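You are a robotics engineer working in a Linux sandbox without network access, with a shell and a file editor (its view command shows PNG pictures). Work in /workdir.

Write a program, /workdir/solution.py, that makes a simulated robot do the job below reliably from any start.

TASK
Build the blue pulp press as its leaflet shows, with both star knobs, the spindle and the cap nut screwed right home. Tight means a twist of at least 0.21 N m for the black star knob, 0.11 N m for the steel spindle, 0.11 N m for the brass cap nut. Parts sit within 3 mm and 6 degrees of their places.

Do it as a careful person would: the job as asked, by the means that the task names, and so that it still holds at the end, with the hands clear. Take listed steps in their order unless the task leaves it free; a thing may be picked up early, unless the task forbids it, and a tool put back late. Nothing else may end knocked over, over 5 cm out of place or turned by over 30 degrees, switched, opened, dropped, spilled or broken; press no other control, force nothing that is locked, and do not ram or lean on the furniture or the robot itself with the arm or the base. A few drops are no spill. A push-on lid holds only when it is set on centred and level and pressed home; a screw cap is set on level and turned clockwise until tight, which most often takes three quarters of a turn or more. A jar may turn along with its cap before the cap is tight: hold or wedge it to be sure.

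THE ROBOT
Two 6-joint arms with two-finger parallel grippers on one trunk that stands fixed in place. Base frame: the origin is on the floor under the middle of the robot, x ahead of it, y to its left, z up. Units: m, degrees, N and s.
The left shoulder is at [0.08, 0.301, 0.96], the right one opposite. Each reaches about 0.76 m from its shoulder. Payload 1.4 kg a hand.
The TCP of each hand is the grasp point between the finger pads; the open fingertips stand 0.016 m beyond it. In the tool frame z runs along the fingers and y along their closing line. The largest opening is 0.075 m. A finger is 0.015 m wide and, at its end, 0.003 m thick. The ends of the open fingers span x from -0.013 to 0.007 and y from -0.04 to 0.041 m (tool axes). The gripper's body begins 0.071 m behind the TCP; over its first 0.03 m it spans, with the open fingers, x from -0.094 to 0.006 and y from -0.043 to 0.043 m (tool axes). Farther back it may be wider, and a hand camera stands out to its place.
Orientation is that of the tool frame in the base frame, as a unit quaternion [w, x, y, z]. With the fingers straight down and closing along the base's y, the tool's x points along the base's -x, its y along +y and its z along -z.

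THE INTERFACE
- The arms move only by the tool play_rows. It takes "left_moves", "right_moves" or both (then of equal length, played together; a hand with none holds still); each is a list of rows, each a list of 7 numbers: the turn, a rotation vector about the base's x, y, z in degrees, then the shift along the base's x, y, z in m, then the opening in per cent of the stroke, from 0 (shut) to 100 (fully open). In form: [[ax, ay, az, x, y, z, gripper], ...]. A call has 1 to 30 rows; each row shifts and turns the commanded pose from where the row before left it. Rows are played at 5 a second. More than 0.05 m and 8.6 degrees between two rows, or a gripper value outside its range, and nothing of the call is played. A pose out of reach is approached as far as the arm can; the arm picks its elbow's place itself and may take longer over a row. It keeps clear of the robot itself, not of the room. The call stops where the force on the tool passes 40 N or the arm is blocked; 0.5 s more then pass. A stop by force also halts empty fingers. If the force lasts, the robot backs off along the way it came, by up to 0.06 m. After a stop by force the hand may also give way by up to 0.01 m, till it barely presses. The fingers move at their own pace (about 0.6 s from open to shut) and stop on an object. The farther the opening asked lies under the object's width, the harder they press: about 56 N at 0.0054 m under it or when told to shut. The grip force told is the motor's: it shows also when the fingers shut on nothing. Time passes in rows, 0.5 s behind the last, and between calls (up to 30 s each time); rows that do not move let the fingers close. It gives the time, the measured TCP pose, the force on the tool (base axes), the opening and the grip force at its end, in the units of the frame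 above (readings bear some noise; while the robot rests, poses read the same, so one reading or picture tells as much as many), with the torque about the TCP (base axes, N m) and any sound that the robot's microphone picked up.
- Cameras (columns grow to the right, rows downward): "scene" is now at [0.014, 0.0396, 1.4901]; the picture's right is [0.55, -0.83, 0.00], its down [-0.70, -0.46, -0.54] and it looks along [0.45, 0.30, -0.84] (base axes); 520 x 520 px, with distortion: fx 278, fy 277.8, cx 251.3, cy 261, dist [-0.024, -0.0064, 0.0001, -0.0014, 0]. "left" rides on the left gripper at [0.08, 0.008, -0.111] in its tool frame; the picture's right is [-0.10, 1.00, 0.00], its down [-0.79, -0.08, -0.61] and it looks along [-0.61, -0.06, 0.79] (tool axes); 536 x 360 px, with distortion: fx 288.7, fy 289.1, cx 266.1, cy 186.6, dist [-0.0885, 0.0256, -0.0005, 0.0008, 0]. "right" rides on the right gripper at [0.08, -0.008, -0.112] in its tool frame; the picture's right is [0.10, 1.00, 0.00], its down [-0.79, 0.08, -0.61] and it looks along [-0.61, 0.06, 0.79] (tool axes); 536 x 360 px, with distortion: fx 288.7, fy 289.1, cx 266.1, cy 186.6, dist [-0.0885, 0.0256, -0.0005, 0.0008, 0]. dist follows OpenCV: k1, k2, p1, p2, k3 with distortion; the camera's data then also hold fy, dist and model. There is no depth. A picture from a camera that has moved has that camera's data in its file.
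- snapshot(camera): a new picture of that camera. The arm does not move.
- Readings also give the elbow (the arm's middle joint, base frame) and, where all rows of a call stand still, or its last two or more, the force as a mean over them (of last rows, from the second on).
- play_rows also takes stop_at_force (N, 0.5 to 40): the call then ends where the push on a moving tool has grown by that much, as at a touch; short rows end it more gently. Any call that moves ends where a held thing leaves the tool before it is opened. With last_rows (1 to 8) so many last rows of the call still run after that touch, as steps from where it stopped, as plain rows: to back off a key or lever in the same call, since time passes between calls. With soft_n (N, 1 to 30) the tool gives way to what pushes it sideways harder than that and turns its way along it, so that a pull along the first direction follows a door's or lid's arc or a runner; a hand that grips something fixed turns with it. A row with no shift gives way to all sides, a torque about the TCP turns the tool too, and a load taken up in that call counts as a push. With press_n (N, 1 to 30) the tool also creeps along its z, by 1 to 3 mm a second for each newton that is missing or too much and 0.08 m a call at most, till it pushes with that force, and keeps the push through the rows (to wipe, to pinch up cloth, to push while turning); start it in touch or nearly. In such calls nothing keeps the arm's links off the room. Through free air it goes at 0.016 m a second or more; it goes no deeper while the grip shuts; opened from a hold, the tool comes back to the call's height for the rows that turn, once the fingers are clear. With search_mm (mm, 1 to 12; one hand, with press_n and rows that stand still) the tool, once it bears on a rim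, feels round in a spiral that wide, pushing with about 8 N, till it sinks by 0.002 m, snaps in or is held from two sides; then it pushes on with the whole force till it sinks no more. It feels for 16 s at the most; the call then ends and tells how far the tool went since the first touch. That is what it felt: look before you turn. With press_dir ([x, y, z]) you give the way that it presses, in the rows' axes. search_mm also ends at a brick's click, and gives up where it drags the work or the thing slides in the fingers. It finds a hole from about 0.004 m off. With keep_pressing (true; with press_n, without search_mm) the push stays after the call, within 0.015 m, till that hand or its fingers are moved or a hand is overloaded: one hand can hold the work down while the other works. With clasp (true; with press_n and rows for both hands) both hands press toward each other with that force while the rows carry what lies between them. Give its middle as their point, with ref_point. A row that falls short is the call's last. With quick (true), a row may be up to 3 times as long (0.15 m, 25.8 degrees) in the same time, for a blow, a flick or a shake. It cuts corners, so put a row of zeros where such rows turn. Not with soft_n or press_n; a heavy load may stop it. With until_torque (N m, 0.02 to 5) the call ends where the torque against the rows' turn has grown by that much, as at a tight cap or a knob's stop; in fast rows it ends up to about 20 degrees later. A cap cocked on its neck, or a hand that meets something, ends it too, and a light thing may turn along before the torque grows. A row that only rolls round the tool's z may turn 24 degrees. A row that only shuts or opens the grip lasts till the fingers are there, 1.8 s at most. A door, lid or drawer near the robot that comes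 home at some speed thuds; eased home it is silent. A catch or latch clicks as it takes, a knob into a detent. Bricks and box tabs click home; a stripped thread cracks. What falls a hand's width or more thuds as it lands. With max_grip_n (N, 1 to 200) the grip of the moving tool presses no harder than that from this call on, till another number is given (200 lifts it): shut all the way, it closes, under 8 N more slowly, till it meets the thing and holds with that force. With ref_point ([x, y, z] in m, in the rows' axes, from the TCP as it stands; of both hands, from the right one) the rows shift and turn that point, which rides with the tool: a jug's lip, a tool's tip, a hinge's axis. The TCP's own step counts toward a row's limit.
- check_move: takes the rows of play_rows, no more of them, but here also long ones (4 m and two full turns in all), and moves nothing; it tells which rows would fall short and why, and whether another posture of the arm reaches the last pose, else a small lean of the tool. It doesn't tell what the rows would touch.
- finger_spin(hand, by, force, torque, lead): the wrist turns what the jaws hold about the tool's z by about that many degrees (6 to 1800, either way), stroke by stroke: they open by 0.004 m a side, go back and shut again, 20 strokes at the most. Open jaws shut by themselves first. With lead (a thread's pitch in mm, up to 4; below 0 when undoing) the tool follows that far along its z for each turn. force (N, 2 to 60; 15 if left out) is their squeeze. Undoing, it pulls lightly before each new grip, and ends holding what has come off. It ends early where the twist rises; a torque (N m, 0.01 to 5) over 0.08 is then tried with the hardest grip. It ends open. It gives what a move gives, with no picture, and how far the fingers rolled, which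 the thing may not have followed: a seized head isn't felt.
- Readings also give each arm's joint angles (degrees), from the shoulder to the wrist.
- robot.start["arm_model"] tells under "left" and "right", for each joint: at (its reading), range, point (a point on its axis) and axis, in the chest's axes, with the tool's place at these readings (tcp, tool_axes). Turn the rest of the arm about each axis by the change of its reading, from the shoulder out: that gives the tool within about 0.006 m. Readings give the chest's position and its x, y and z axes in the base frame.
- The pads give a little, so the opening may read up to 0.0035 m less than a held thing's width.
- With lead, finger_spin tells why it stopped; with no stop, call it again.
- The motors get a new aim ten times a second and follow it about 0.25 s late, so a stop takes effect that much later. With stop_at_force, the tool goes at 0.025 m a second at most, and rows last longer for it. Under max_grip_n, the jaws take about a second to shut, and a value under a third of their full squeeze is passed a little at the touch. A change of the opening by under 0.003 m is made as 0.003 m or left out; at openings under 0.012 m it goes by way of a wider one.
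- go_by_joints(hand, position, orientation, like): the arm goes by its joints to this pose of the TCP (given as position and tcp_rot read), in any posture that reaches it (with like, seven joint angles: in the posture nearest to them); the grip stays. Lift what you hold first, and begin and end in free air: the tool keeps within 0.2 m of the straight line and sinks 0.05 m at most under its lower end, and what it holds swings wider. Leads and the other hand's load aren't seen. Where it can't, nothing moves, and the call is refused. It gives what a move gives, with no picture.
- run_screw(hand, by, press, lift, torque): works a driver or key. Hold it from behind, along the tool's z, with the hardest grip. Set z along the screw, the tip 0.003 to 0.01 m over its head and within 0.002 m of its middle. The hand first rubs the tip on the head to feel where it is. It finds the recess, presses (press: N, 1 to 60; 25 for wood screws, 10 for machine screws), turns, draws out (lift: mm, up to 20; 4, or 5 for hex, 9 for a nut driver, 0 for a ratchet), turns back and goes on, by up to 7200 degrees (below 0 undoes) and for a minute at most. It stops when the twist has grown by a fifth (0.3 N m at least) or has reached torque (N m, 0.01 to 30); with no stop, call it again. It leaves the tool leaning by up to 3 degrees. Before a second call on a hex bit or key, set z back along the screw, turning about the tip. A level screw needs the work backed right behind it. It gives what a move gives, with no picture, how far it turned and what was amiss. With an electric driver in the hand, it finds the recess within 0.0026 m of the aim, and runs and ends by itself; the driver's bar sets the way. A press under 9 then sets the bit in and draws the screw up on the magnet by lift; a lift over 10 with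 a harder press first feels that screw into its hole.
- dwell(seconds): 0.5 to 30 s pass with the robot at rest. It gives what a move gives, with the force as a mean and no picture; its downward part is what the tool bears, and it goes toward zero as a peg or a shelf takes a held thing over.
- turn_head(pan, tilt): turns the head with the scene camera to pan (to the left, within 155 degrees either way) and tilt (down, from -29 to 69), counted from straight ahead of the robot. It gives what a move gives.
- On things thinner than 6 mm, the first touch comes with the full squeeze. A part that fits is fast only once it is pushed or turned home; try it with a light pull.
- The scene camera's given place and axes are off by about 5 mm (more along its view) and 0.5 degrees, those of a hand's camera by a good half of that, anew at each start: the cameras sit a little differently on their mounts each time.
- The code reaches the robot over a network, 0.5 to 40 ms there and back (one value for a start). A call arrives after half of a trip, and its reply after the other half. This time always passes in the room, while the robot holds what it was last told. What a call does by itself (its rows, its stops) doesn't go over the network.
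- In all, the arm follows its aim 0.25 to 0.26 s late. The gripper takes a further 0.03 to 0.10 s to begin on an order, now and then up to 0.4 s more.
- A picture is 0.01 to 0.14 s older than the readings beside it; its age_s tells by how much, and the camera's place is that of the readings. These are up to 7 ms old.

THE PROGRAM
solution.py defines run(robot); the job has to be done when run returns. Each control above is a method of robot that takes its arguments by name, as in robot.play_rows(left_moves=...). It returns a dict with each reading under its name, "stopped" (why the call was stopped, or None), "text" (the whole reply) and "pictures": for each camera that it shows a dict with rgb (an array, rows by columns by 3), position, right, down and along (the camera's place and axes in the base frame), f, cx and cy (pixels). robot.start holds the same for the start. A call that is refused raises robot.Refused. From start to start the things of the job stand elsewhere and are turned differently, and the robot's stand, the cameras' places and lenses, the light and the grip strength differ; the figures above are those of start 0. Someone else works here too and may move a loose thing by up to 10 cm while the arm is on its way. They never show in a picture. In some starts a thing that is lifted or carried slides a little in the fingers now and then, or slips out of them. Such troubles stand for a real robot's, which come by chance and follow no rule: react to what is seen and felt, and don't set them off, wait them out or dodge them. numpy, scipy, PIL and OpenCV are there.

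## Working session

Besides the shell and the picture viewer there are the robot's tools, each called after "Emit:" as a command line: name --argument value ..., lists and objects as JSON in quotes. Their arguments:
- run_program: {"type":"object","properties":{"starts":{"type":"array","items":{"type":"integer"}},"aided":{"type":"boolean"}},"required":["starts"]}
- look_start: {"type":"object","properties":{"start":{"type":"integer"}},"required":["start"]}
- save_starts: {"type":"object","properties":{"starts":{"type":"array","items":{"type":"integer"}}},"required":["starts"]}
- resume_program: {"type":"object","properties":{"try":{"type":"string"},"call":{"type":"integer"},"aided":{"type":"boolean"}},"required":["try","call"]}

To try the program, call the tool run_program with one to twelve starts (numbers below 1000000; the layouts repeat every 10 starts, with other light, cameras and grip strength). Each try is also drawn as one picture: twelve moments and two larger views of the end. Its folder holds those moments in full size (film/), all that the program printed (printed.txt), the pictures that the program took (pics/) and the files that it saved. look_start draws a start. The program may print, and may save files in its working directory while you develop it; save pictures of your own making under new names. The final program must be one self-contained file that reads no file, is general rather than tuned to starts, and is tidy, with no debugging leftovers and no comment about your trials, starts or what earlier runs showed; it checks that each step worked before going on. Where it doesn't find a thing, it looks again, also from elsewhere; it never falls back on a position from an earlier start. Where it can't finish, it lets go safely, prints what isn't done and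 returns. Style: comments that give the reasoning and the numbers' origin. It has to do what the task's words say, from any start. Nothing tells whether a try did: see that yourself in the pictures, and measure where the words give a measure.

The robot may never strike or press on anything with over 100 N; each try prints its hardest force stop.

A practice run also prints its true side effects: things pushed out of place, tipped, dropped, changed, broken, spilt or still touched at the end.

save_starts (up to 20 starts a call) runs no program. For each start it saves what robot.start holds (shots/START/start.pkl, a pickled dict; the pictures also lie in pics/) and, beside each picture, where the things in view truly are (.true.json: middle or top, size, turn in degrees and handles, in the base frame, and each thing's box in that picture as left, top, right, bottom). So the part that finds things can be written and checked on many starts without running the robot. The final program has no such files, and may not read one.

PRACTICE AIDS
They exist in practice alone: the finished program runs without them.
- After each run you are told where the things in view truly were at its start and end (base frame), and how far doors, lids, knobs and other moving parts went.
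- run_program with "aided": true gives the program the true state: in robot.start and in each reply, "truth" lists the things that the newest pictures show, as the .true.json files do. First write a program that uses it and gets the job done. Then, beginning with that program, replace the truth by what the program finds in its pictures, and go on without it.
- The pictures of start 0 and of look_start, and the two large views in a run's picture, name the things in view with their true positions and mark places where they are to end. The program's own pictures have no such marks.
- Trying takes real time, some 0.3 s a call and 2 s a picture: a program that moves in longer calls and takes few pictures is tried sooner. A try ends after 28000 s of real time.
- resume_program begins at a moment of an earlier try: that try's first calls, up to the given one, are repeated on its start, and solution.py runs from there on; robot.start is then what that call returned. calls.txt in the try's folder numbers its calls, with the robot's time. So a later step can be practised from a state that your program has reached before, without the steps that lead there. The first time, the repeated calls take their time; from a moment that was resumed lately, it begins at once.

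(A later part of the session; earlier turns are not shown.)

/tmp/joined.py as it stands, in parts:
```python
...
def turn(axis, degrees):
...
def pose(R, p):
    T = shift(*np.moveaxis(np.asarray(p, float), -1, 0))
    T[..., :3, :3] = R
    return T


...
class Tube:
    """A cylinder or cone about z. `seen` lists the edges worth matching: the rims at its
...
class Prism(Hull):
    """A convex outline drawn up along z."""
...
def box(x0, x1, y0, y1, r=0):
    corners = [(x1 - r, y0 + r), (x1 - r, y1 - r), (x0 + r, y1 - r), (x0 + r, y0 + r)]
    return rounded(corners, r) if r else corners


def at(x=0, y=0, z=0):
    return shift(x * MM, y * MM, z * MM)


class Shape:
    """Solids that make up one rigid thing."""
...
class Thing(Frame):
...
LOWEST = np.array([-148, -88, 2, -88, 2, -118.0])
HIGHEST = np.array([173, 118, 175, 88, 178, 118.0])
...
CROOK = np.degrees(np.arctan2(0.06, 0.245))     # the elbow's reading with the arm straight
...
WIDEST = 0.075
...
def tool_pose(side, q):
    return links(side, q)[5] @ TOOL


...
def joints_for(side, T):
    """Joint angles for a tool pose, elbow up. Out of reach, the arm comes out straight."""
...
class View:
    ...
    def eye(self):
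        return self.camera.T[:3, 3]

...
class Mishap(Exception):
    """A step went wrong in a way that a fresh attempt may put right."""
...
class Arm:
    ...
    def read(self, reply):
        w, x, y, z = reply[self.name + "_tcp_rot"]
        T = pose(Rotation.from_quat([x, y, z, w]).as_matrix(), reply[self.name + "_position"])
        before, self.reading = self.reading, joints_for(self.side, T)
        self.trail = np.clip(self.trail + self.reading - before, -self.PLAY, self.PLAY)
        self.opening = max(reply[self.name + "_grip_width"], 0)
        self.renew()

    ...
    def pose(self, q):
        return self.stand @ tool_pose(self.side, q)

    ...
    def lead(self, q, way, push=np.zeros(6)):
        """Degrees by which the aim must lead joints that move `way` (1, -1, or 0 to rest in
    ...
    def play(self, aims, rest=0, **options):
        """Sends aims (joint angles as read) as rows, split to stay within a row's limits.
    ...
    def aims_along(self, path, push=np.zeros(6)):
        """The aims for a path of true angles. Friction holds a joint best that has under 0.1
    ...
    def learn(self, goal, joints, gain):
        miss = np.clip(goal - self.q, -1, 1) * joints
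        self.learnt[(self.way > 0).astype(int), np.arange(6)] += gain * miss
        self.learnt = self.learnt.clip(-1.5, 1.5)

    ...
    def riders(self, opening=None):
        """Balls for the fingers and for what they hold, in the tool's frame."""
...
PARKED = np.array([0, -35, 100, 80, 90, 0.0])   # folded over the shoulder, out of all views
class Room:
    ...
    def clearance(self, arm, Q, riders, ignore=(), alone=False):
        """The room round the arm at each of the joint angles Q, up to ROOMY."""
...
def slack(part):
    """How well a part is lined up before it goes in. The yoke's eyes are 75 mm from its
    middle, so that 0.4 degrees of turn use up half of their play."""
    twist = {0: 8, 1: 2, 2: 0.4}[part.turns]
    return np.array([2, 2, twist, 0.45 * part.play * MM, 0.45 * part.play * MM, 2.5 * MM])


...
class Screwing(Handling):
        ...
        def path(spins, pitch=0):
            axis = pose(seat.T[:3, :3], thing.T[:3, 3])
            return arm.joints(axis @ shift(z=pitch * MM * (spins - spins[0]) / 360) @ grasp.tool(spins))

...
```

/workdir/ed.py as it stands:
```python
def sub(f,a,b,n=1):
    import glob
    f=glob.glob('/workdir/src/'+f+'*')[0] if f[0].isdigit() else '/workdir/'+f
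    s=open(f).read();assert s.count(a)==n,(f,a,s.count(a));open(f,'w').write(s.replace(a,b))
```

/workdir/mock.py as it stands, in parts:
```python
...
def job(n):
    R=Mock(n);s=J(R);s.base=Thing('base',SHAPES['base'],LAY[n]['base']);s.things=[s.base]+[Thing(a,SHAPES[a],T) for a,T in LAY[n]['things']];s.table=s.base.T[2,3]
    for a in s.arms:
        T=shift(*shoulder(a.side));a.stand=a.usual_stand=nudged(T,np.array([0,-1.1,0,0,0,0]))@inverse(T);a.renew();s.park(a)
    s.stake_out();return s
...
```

```bash
cd /workdir && grep -h -i "reach" runs/021_start3/dev.txt | cut -c1-600; for d in runs/020_start3*; do echo $d $(grep -B3 -E "^\[[0-9]+\] set knob" $d/dev.txt | grep high | tail -4 | sed 's/.*high//' | tr '\n' ' ' | tr -s ' '); done; for d in runs/020_start3*; do echo $d $(grep -E " high " $d/dev.txt | awk '{gsub(/[][]/,""); print $NF}' | tr '\n' ' '| cut -c1-400); done; cat a3.py | head -20
```

```text
check every row is in reach
check left hand would fall short: row 1 (row 1: joint 4 at its end (1 is at the shoulder); short by 0.973 m and 0.0 degrees; no clear posture reaches the last pose from here)
['left hand out of reach, approached as far as the arm can: row 12 (row 12: joint 4 at its end (1 is at the shoulder); short by 0.009 m and 2.0 degrees)', "left joints allow a turn about the tool's z of: [120.0, -120.0]"] [32.88 39.52 52.36 86.75 89.78 -0.28]
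runs/020_start30 [ 0. 0. 138.1 -1.2 -1.3 1.4] [ 0. 0. 43.7 1. 0.7 -0.8]
runs/020_start31 [ 0. 0. -79.5 0.1 0.3 0.2] [ 0. 0. 75.3 0.3 0.1 -0.1]
runs/020_start32
runs/020_start33 [ 0. 0. 29.7 0.2 0.1 0.1] [ 0. 0. 75.2 0.2 -1.2 0. ]
runs/020_start34
runs/020_start35
runs/020_start36 [ 0. 0. -28.5 -1.9 -2.2 0.7] [ 0. 0. 148.2 0.2 -0.5 1.5]
runs/020_start37
runs/020_start38 [ 0. 0. 114.4 0.3 1.7 0.4] [ 0. 0. 78. -0.2 -1.2 -0.1]
runs/020_start39 [ 0. 0. 154.2 -0.2 -0.6 0.3] [ 0. 0. -55.9 -0.1 0.2 -0.2]
runs/020_start30 6.7 5.4 4. 3.6 3.4 3.2 3.3 2. 1. 0.4 0.7 1.1 1.3 1.4 1.6 1.6 1.8 1.9 1.9 2. 1.8 1.9 1.9 2.1 2.1 2.3 2.2 2.1 2.2 2.1 2.1 1.5 1.3 1.4 1.5 1.5 1.6 1.9 2. 2. 2.2 2. 2. 2.1 2.1 2.3 2.1 2.2 2.2 2.1 2.1 2.1 2.2 2.1 2.1 2. 2. 1.9 2.4 2.4 2.3 2.3 2.2 2.1 2.2 2.1 2.1 2.1 2. 2. 1.9 1.9 1.8 1.8 2. 1.7 0.4 1.8 1.5 1.6 1.3 1.4 1.4 1.3 1.9 1.4 1.7 1.6 1.4 2.4 1.9 2.3 1.9 2. 2.1 2.2 2.3 2.2 1.8 1.9 2.1 2.1 2.1 2.
runs/020_start31 6.9 6.3 6. 4.8 3.9 2.7 1.9 1.7 1.7 0.9 0.8 0.5 0.2 7.3 6.8 6.7 6.7 6.4 5. 5.3 4.9 4.5 4.1 4.2 3.7 2.2 1.7 1.4 0.1 -0.1
runs/020_start32 8. 7.9 7.6 7.7
runs/020_start33 7.4 6.4 5.9 5.1 4.9 4.8 4.7 4.6 4.5 4.2 4.1 4.2 4.2 3.9 3.6 2.5 1.3 0.3 0.1 7.2 6.7 6.4 5.8 5.4 5.4 4. 3.1 2.9 1.6 0.9 0.8 0.
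runs/020_start34 7.3 6.9 6.3 5.2 3.8 3.1 2.6 2.3 2.1 1.7 1.5 1.4 1.2 0.8
runs/020_start35
runs/020_start36 6.4 6.2 6.3 7.4 7.4 7. 7. 7.2 7.1 7. 6.6 6.8 6.6 6.3 6.4 6.3 6.7 6.6 6.8 6.8 6.8 6.8 7. 7. 6.6 6.8 6.5 6.8 6.8 6.8 6.3 6.3 6.4 6.4 6.3 6.2 6.3 6.5 5.9 5.9 5.9 5.1 5.3 5.4 5.4 4.6 4.5 5. 4.5 4.5 4.1 4.2 3.9 4. 3.2 3.3 3.3 3.3 3.3 3.3 3.5 3. 3.2 2.6 2.6 1.7 2.6 2.9 0.7 6.9 6.9 6.7 6.6 6.5 6.4 6.4 6.2 6.1 6. 6. 5.8 5.4 5.1 5.2 5.2 4.9 5. 4.5 4.1 4. 3.9 3.7 3.7 3.7 3.5 3.1 3.1 2.8 2.9 2.8 2.6 2.6 2.5
runs/020_start37 7.2 6.8 6.1 4.5 4.3 3.7 3.5
runs/020_start38 7.6 6.8 6.3 6.4 6.3 6.2 5.1 4.7 4.8 4.4 3.3 2.3 1.6 0.8 0.4 6.8 6.3 6.2 6.1 6. 6.1 5.7 5.7 5.5 4.5 3.3 2.7 2.8 1.5 0.2 -0.2 -0.1
runs/020_start39 6.9 5.5 4. 3.1 3.3 2.8 1.8 0.5 0.3 7.1 7.3 6.5 6.6 5.9 5.2 4.8 3.6 2.1 0.8 -0.1 -0.2
from off import *
import collections,re
for s in range(30,40):
    d=load('runs/020_start%d/calls.pkl'%s);C=collections.OrderedDict()
    for i,(n,k,r) in enumerate(d['calls']):
        if n!='play_rows':continue
        t=r['text'].split('\n')
        for l in t:
            if re.match(r'(t|left_\w+|right_\w+|left_joint angles|right_joint angles|chest \w+|head pan, tilt|truth)\b.*:',l) and len(l.split(':')[0])<22: continue
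            C.setdefault(re.sub(r'-?[\d.]+','N',l)[:230],[]).append(i)
    print(s)
    for k,v in C.items(): print('   ',len(v),v[:8],k)
    if s==30: print(r.keys())
```

```bash
cd /workdir && ls start0/pics runs/020_start31 | head -30; ls pics | tr '\n' ' ' | cut -c1-1500; cat v3.py
```

```text
runs/020_start31:
calls.pkl
calls.txt
dev.txt
film
film.png
log.pkl
my
pics
printed.txt
solution.py

start0/pics:
000_left.json
000_left.png
000_right.json
000_right.png
000_scene.json
000_scene.png
a.png all.png b.png 
"""v3.py run id...: raw and overlay side by side"""
import sys
from off import *
a=sys.argv[1:];d=glob.glob('runs/'+a[0])[0];ims=[];lab=[];H=int(os.environ.get('H',90));sc=int(os.environ.get('S',2))
for k in a[1:]:
    n=int(k.split(':')[0]);N=load(d+'/my/%03d.pkl'%n);t=N['subjects'][-1]
    for i,v in enumerate(N['views']):
        if ':' in k and int(k.split(':')[1])!=i:continue
        c=carried(t.T,t.shape.centre)
        for S in ([],N['subjects']):
            ims.append(overlay(v,S,N['things'],sc,0.8,(c,H)));lab.append('%d:%d %s %.0f'%(n,i,N['kind'],norm(v.eye-c)*1e3))
sheet(ims,lab,int(os.environ.get('C',4)))
```

```bash
cd /workdir && for d in runs/020_start3*; do echo $d; awk '/checkpoint knob/{n++} n>=2' $d/dev.txt | grep -vE "trim" | cut -c1-150 | head -14; done 2>/dev/null | head -90
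```

```text
runs/020_start30
== checkpoint knob 1968 t 3731.7 wall 9315 cpu 283 MB 431
[1968] staging 0.38 0.39 0.60
[1968] plan spindle 0.71 0 -70 180.00 180.00 False
[1972] eye #253 0.0396
[1972] mishap the spindle is not where it was
[1980] spindle #254 78.05
[1980] again #255 True
[1980] staging 0.0000 0.38 0.58
[1980] plan spindle 0.69 0 105 0.0000 0.0000 False
[1982] eye #256 0.54
[1984] eye #257 0.49
[1994] grip [-0.   0.3 -0.7 -1.4 -0.6 -2.8] 0.0282
[1996] hold #258 0.55 inhand [-1.9  0.   5.2] 106.70
[2009] plan spindle 0.57 0 60 0.0000 195.00 True
runs/020_start31
== checkpoint knob 1359 t 2449.9 wall 5350 cpu 208 MB 390
[1359] staging 0.0000 0.23 0.60
[1359] plan spindle 0.24 1 -85 195.00 180.00 False
[1364] eye #166 0.58
[1366] eye #167 0.49
[1375] grip [-0.2  0.2  0.9  0.2  0.1  2.1] 0.0281
[1377] hold #168 0.51 inhand [ 1.6 -0.1  8.1] -82.60
[1386] plan spindle 0.60 0 65 15.00 22.50 True
[1390] eye #169 0.55
[1392] eye #170 0.47
[1404] grip [ 0.1  1.9 -1.9 -0.6 -1.   0.5] 0.0285
[1406] hold #171 0.50 inhand [ 0.5 -0.1  8.4] 66.70
[1412] sight #172 0.76 0.48 inhand [ 1.3 -0.   6.9] 65.10
[1420] sight #173 0.72 0.52 inhand [2.2 0.1 5.7] 66.10
runs/020_start32
runs/020_start33
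== checkpoint knob 1008 t 1994.1 wall 4980 cpu 167 MB 391
[1008] mishap no hand gets at the spindle
[1008] mishap no hand gets at the spindle
[1008] mishap no hand gets at the spindle
[1008] mishap no hand gets at the spindle
[1008] mishap no hand gets at the spindle
[1008] mishap no hand gets at the spindle
[1008] mishap no hand gets at the spindle
[1008] mishap no hand gets at the spindle
[1008] mishap no hand gets at the spindle
[1008] mishap no hand gets at the spindle
[1008] mishap no hand gets at the spindle
[1008] mishap no hand gets at the spindle
Traceback (most recent call last):
runs/020_start34
runs/020_start35
runs/020_start36
== checkpoint knob 1655 t 2675.5 wall 6435 cpu 216 MB 388
[1655] staging 0.24 0.41 0.59
[1655] plan spindle 0.79 1 180 225.00 202.50 False
[1658] eye #223 0.41
[1660] eye #224 0.52
[1675] grip [ 0.9 -2.2  0.  10.6  1.9  9.8] 0.0154
[1677] hold #225 0.43 inhand [12.  -2.4 21.9] 81.00
[1688] plan spindle 0.58 0 60 22.50 22.50 True
[1691] eye #226 0.42
[1693] eye #227 0.47
[1702] grip [-1.3 -1.6 -1.4 -0.1 -0.4 -0.1] 0.0283
[1704] hold #228 0.43 inhand [0.1 0.6 9. ] 53.60
[1710] sight #229 0.72 0.39 inhand [0.1 0.2 8.7] 53.80
[1717] sight #230 0.74 0.38 inhand [ 0.8 -0.2  7.8] 53.30
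runs/020_start37
runs/020_start38
== checkpoint knob 1058 t 2066.3 wall 5204 cpu 160 MB 391
[1058] mishap no hand gets at the spindle
[1058] mishap no hand gets at the spindle
[1058] mishap no hand gets at the spindle
[1058] mishap no hand gets at the spindle
[1058] mishap no hand gets at the spindle
[1058] mishap no hand gets at the spindle
[1058] mishap no hand gets at the spindle
[1058] mishap no hand gets at the spindle
[1058] mishap no hand gets at the spindle
[1058] mishap no hand gets at the spindle
[1058] mishap no hand gets at the spindle
[1058] mishap no hand gets at the spindle
Traceback (most recent call last):
runs/020_start39
```

```bash
cd /workdir && H=70 S=3 C=4 python3 v3.py 020_start31 167 168 171 173 && awk '/checkpoint knob/{n++} n>=2' runs/020_start31/dev.txt | cut -c1-170 | sed -n 18,60p
```

```text
[1412] sight #172 0.76 0.48 inhand [ 1.3 -0.   6.9] 65.10
   trim [[1.5,3.4,-1.7 -0.2,0.6,-0.2 -0.7,0.9,7.9 -1.8,1.5,6.7 -1.5,1.3,4.7 -0.1,0.2,1.7]] rot [ 1.6  0.4 -0.3]
[1420] sight #173 0.72 0.52 inhand [2.2 0.1 5.7] 66.10
[1420] miss [ 0.7 -0.2 -0.2  0.2 -2.5  1.4] 0.75
   trim [[0.2,-2.5,1.4 0.5,-0.7,0.1 -0.4,-0.0,-1.0]] rot [ 1.1  0.4 -0. ]
[1425] sight #174 0.75 0.53 inhand [1.8 0.  6.1] 66.10
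[1425] miss [ 1.1  0.3 -0.2 -1.1  0.5 -1.4] 0.82
   trim [[-1.1,0.5,-1.4 -1.4,0.8,-1.4 -1.4,0.8,-1.3 -0.1,-0.2,1.7]] rot [ 1.1  0.3 -0.2]
[1431] sight #175 0.74 0.54 inhand [ 1.6 -0.1  6.4] 66.30
[1431] miss [ 0.9  0.3 -0.3 -0.3 -0.   1.1] 0.68
[1432] depth 0.0153 [  0.3  -0.5  -8.9  -0.7   0.1 -21.7]
   trim [[-0.7,0.1,0.0]] rot [ 0.4 -0.4 -0.3]
[1434] seat [  0.1  -0.9  -8.7   0.2   0.3 -15. ]
[1439] sight #176 0.74 0.17
[1439] set spindle [-0.83 -0.4   0.82] 2.23 8.55 0.17
[1439] mishap the spindle is not seen in its place
[1451] spindle #177 14.25
[1458] spindle #178 18.73
[1463] spindle #179 13.05
[1470] spindle #180 17.58
[1470] again #181 True
[1470] staging 0.22 0.41 0.55
[1470] plan spindle 0.87 1 185 157.50 157.50 False
[1472] eye #182 0.18
[1472] mishap the spindle is not where it was
[1478] spindle #183 13.78
[1483] spindle #184 49.15
[1483] again #185 True
[1483] plan spindle 0.50 1 65 0.0000 165.00 True
[1487] eye #186 0.31
[1489] eye #187 0.27
[1489] mishap the spindle is not where it was
[1496] spindle #188 20.21
[1500] spindle #189 13.32
[1504] spindle #190 7.96
[1512] spindle #191 49.49
[1512] again #192 True
[1512] staging 0.25 0.37 0.56
[1512] plan spindle 0.69 1 110 0.0000 0.0000 False
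[1514] eye #193 0.17
[1514] mishap the spindle is not where it was
[1522] spindle #194 45.48
[1522] again #195 True
```

View /workdir/pics/a.png

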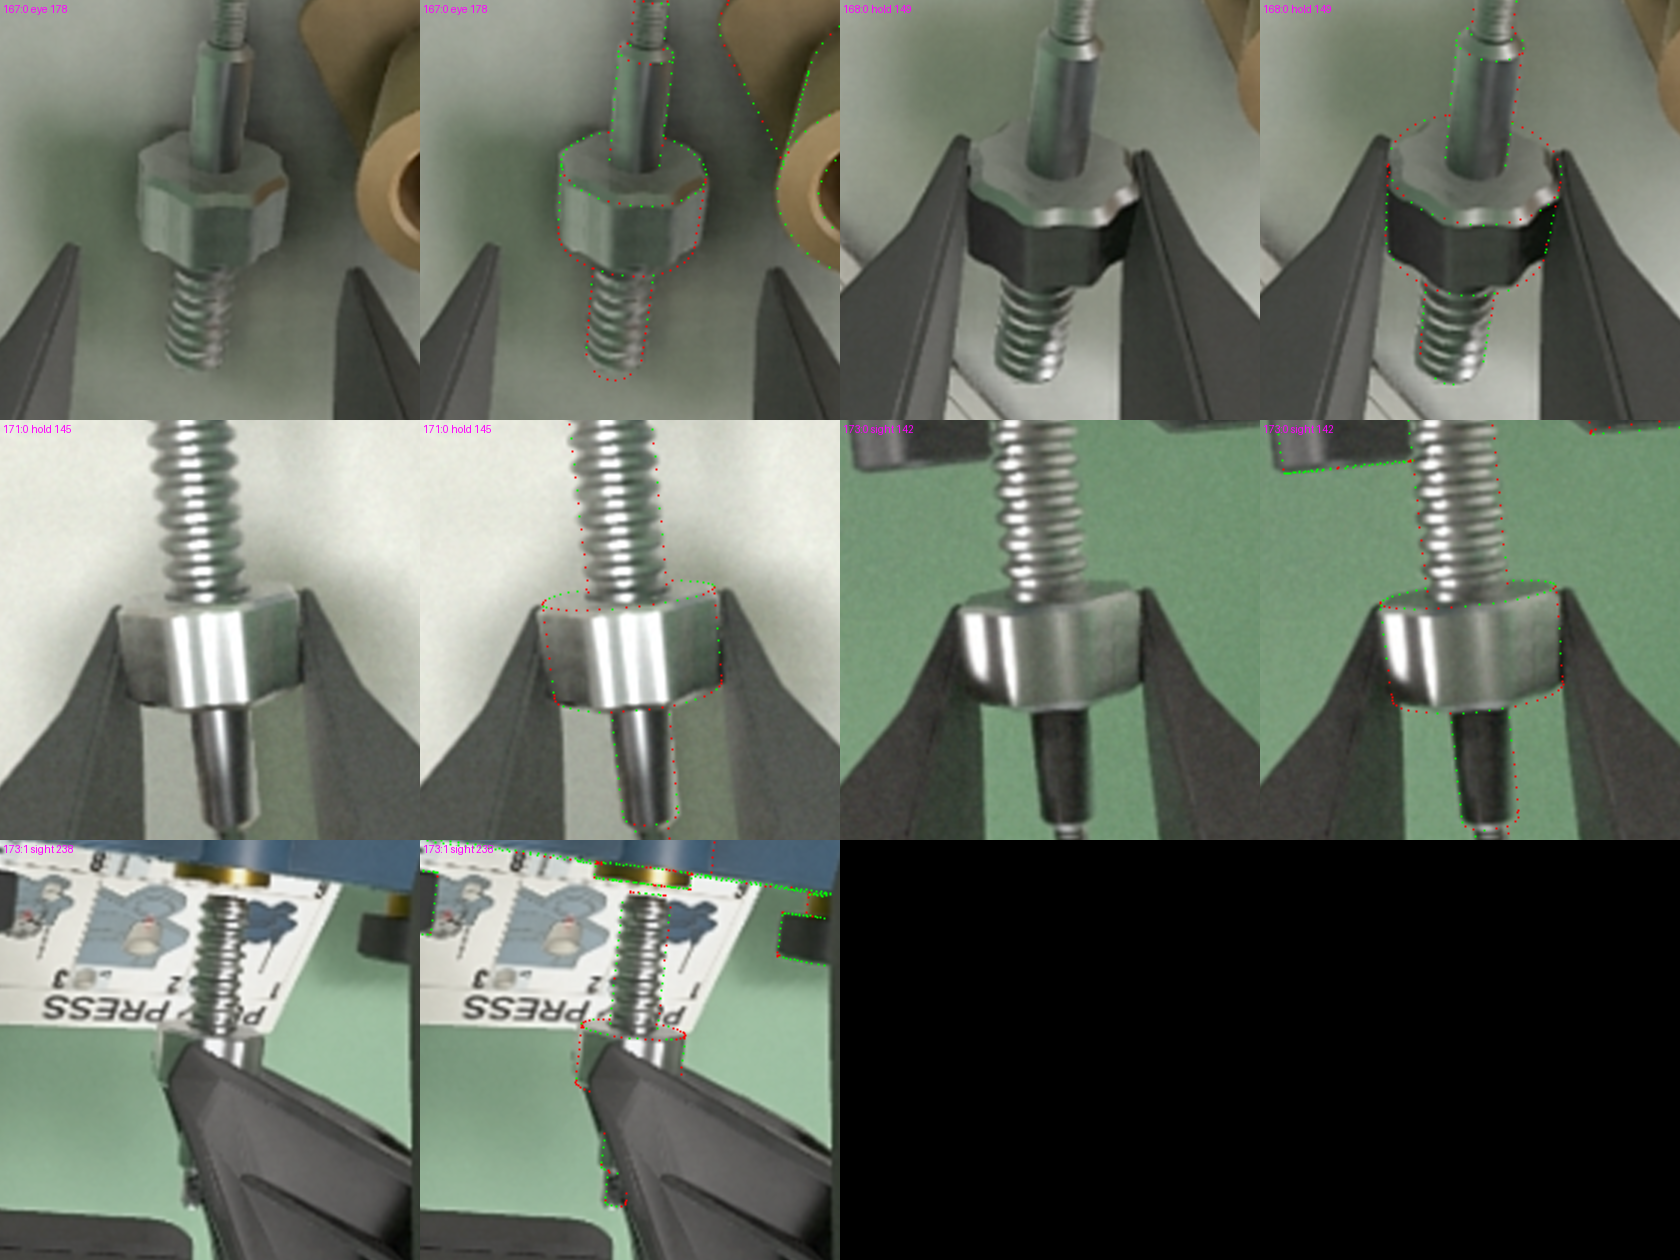

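```bash
cd /workdir && cp -r src old/src_020 && cat > e.py <<'EOF'
from ed import sub
# ---- arm
sub('50','''        """Sends aims (joint angles as read) as rows, split to stay within a row's limits.
        Tells whether the torque that the options may name has ended them."""
        grip, rows = 100 * self.asked / WIDEST, []
        poses = tool_pose(self.side, np.array([self.aim, *aims]))''','''        """Sends aims (joint angles as read) as rows, split to stay within a row's limits."""
        grip, rows = 100 * self.asked / WIDEST, []
        aims = attainable(np.reshape(aims, (-1, 6)))
        poses = tool_pose(self.side, np.array([self.aim, *aims]))''')
sub('50','''            if reply["stopped"]:
                self.aim = self.reading
                if "until_torque" in options and any(why in reply["stopped"] for why in ("torque", "left the tool")):
                    return True
                raise Mishap(f"the {self.name} arm {reply['stopped']}")
        if len(aims):
            self.aim = aims[-1]
        return False
''','''            if reply["stopped"] or "out of reach" in reply["text"]:
                self.rebase()
                raise Halted(f"the {self.name} arm {reply['stopped'] or 'fell short'}")
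        if len(aims):
            self.aim = aims[-1]

    def rebase(self):
        """Rows count from the robot's own aim, which isn't known after a call that ended
        early. A move by the joints, to where the arm is anyway, sets it anew."""
        self.aim = attainable(self.reading + self.lead(self.q, np.zeros(6)))
        T = tool_pose(self.side, self.aim)
        x, y, z, w = Rotation.from_matrix(T[:3, :3]).as_quat()
        try:
            self.read(self.robot.go_by_joints(hand=self.name, position=T[:3, 3].tolist(),
                                              orientation=[w, x, y, z]))
        except self.robot.Refused:
            self.aim = self.reading
''')
sub('50','''class Lost(Mishap):''','''class Halted(Mishap):
    """The robot has ended a move early."""


class Lost(Mishap):''')
sub('50','''        self.opening = max(reply[self.name + "_grip_width"], 0)
''','''        self.opening = max(reply[self.name + "_grip_width"], 0)
        self.twist = reply[self.name + "_moment"][2]    # against a clockwise turn, from above
''')
sub('50','''rest=3, push=np.zeros(6), **options):''','''rest=3, push=np.zeros(6)):''')
sub('50','''        stopped = self.play(self.aims_along(path, push), rest, **options)
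        if free:
            self.learn(path[-1], lately * self.way > 0.4, 0.5)
        return stopped
''','''        self.play(self.aims_along(path, push), rest)
        if free:
            self.learn(path[-1], lately * self.way > 0.4, 0.5)
''')
sub('50','''        scatter (which grows by a fifth of the step), and from rest they are first aimed a little short."""''','''        scatter (which grows by a fifth of the step), and from rest they are first aimed a
        little short. Returns what is left, in units of the slack."""''')
sub('30','''def leeway(q):''','''def attainable(q):
    """The nearest angles that the robot is sure to accept as an aim."""
    return np.clip(q, np.maximum(LOWEST + 0.5, [-180, -180, CROOK + 6, -180, -180, -180]),
                   HIGHEST - 0.5)


def leeway(q):''')
sub('30','''# The robot's own trunk: the beam that carries both shoulders and the post of its head.
TRUNK = Thing("trunk", Shape(Prism(700, 905, box(-70, 155, -430, 430), seen=""),
                             Tube(900, 1450, 45, at=at(-30), seen="")), np.eye(4))''','''# The robot's own trunk: the beam, the housings of both shoulders and the post of its head.
TRUNK = Thing("trunk", Shape(
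    Prism(700, 905, box(-70, 155, -430, 430), seen=""),
    *[Tube(900, 1010, 55, at=at(60, y), seen="") for y in (-300, 300)],
    Tube(900, 1450, 45, at=at(-30), seen="")), np.eye(4))''')
# ---- parts
sub('20','''Tube(45, 74.4, 5, at=at(z=7.3) @ turn("x", 90), seen="ts"),''','''Tube(45, 74.8, 6.8, 3.2, at=at(z=7.7) @ turn("x", 90), seen="tos"),''')
sub('20','''thread=28, pitch=4, tight=0.11)''','''thread=16, pitch=3, tight=0.11)''')
EOF
python3 e.py && python3 - <<'EOF'
from mock import *
s=job(0)
for a in s.arms:
    print(s.clearance(a,PARKED[None],a.riders()), [s.clearance(a,(PARKED+[k,0,0,0,0,0])[None],a.riders())[0].round(3) for k in range(-60,120,20)])
    q=joints_for(a.side,pose(Rotation.from_quat(np.roll(s.robot.start[a.name+'_tcp_rot'],-1)).as_matrix(),s.robot.start[a.name+'_position']));print(s.clearance(a,q[None],a.riders(),alone=True))
EOF
```

```text
[0.02] [np.float64(0.025), np.float64(0.025), np.float64(0.025), np.float64(0.025), np.float64(0.007), np.float64(-0.008), np.float64(-0.002), np.float64(0.023), np.float64(0.025)]
[0.03]
[0.02] [np.float64(0.012), np.float64(0.012), np.float64(0.017), np.float64(0.025), np.float64(0.025), np.float64(0.025), np.float64(0.025), np.float64(0.025), np.float64(0.025)]
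[0.03]
```

```bash
cd /workdir && cat a8.py; cat a9.py | head -30
```

```text
from a7 import *
import copy as cp
def redo(N,mode):
    V=N['views'];t=N['subjects'][-1];press=N['subjects'][:-1];arms=N['arms'];arm=[a for a in arms if a.held is t][0];hand=t.parent
    s=Job.__new__(Job);ray=unit(t.T[:3,3]-V[0].eye);flat=unit(ray*[1,1,0]);arm.hand=hand;R=(6,6,4,4,3,3,2,2)
    if mode in(1,2,3): hunt(V[1:],[t],N['things'],hand,twist_grid((sliding(flat,.6),12),(sliding(UP,.8),5)))
    if mode==4: hunt(V[1:],[t],N['things'],hand,twist_grid((sliding(flat,.6),12)))
    if mode==5: hunt(V[1:],[t],N['things'],hand,twist_grid((sliding(flat,.6),12),(sliding(UP,.8),4),(turning(hand.T[:3,1],1.),3)))
    if mode==2:R=(3,3,2,2)
    if mode in(3,4,5):R=(4,4,3,3,2,2)
    free={v.camera.parent:spread(.2,1.5) for v in V};free[t]=s.slip(arm,1.5,2)
    f=fit(V,press+[t],N['things'],free,R)[0];return f[t]
E={}
for d in sorted(glob.glob('runs/020_*')):
    k=0
    for f in sorted(glob.glob(d+'/my/[0-9]*.pkl'))[:115]:
        N=load(f)
        if N['kind']!='sight' or len(N['views'])<2:continue
        t=N['subjects'][-1]
        if not any(a.held is t for a in N['arms']) or err(N,t) is None:continue
        k+=1
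        if k%3:continue
        fr=[t]+[v.camera.parent for v in N['views']];keep=[x.local.copy() for x in fr]
        for m in range(6):
            for x,l in zip(fr,keep):x.local=l.copy()
            f0=redo(N,m);E.setdefault((t.name,m),[]).append(np.r_[err(N,t),f0])
for (n,m),e in E.items():
    e=np.array(e);h=norm(e[:,:2]);print(n,m,len(e),'h med %.1f max %.1f n>2.2 %d | z med %.1f max %.1f | f %.2f'%(np.median(h),h.max(),(h>2.2).sum(),np.median(abs(e[:,2])),abs(e[:,2]).max(),e[:,3].mean()))
from mock import *
import solution as S
for fl in (176,75,40,10):
    S.ROD_TOP=fl;o=[]
    for n in range(10):
        s=job(n);sp=s.named('spindle')[0];s.things.remove(sp);s.surveyed=False;p=spot_under(sp,s.table);s.place_view=lambda v:v;V=[]
        for k in range(2):
            v=s.glance(p,.05,V);V.append(v);d=v.eye-p;o.append('%.2f/%d'%(norm(d),np.degrees(np.arccos(d[2]/norm(d)))))
    print(fl,' '.join(o))
```

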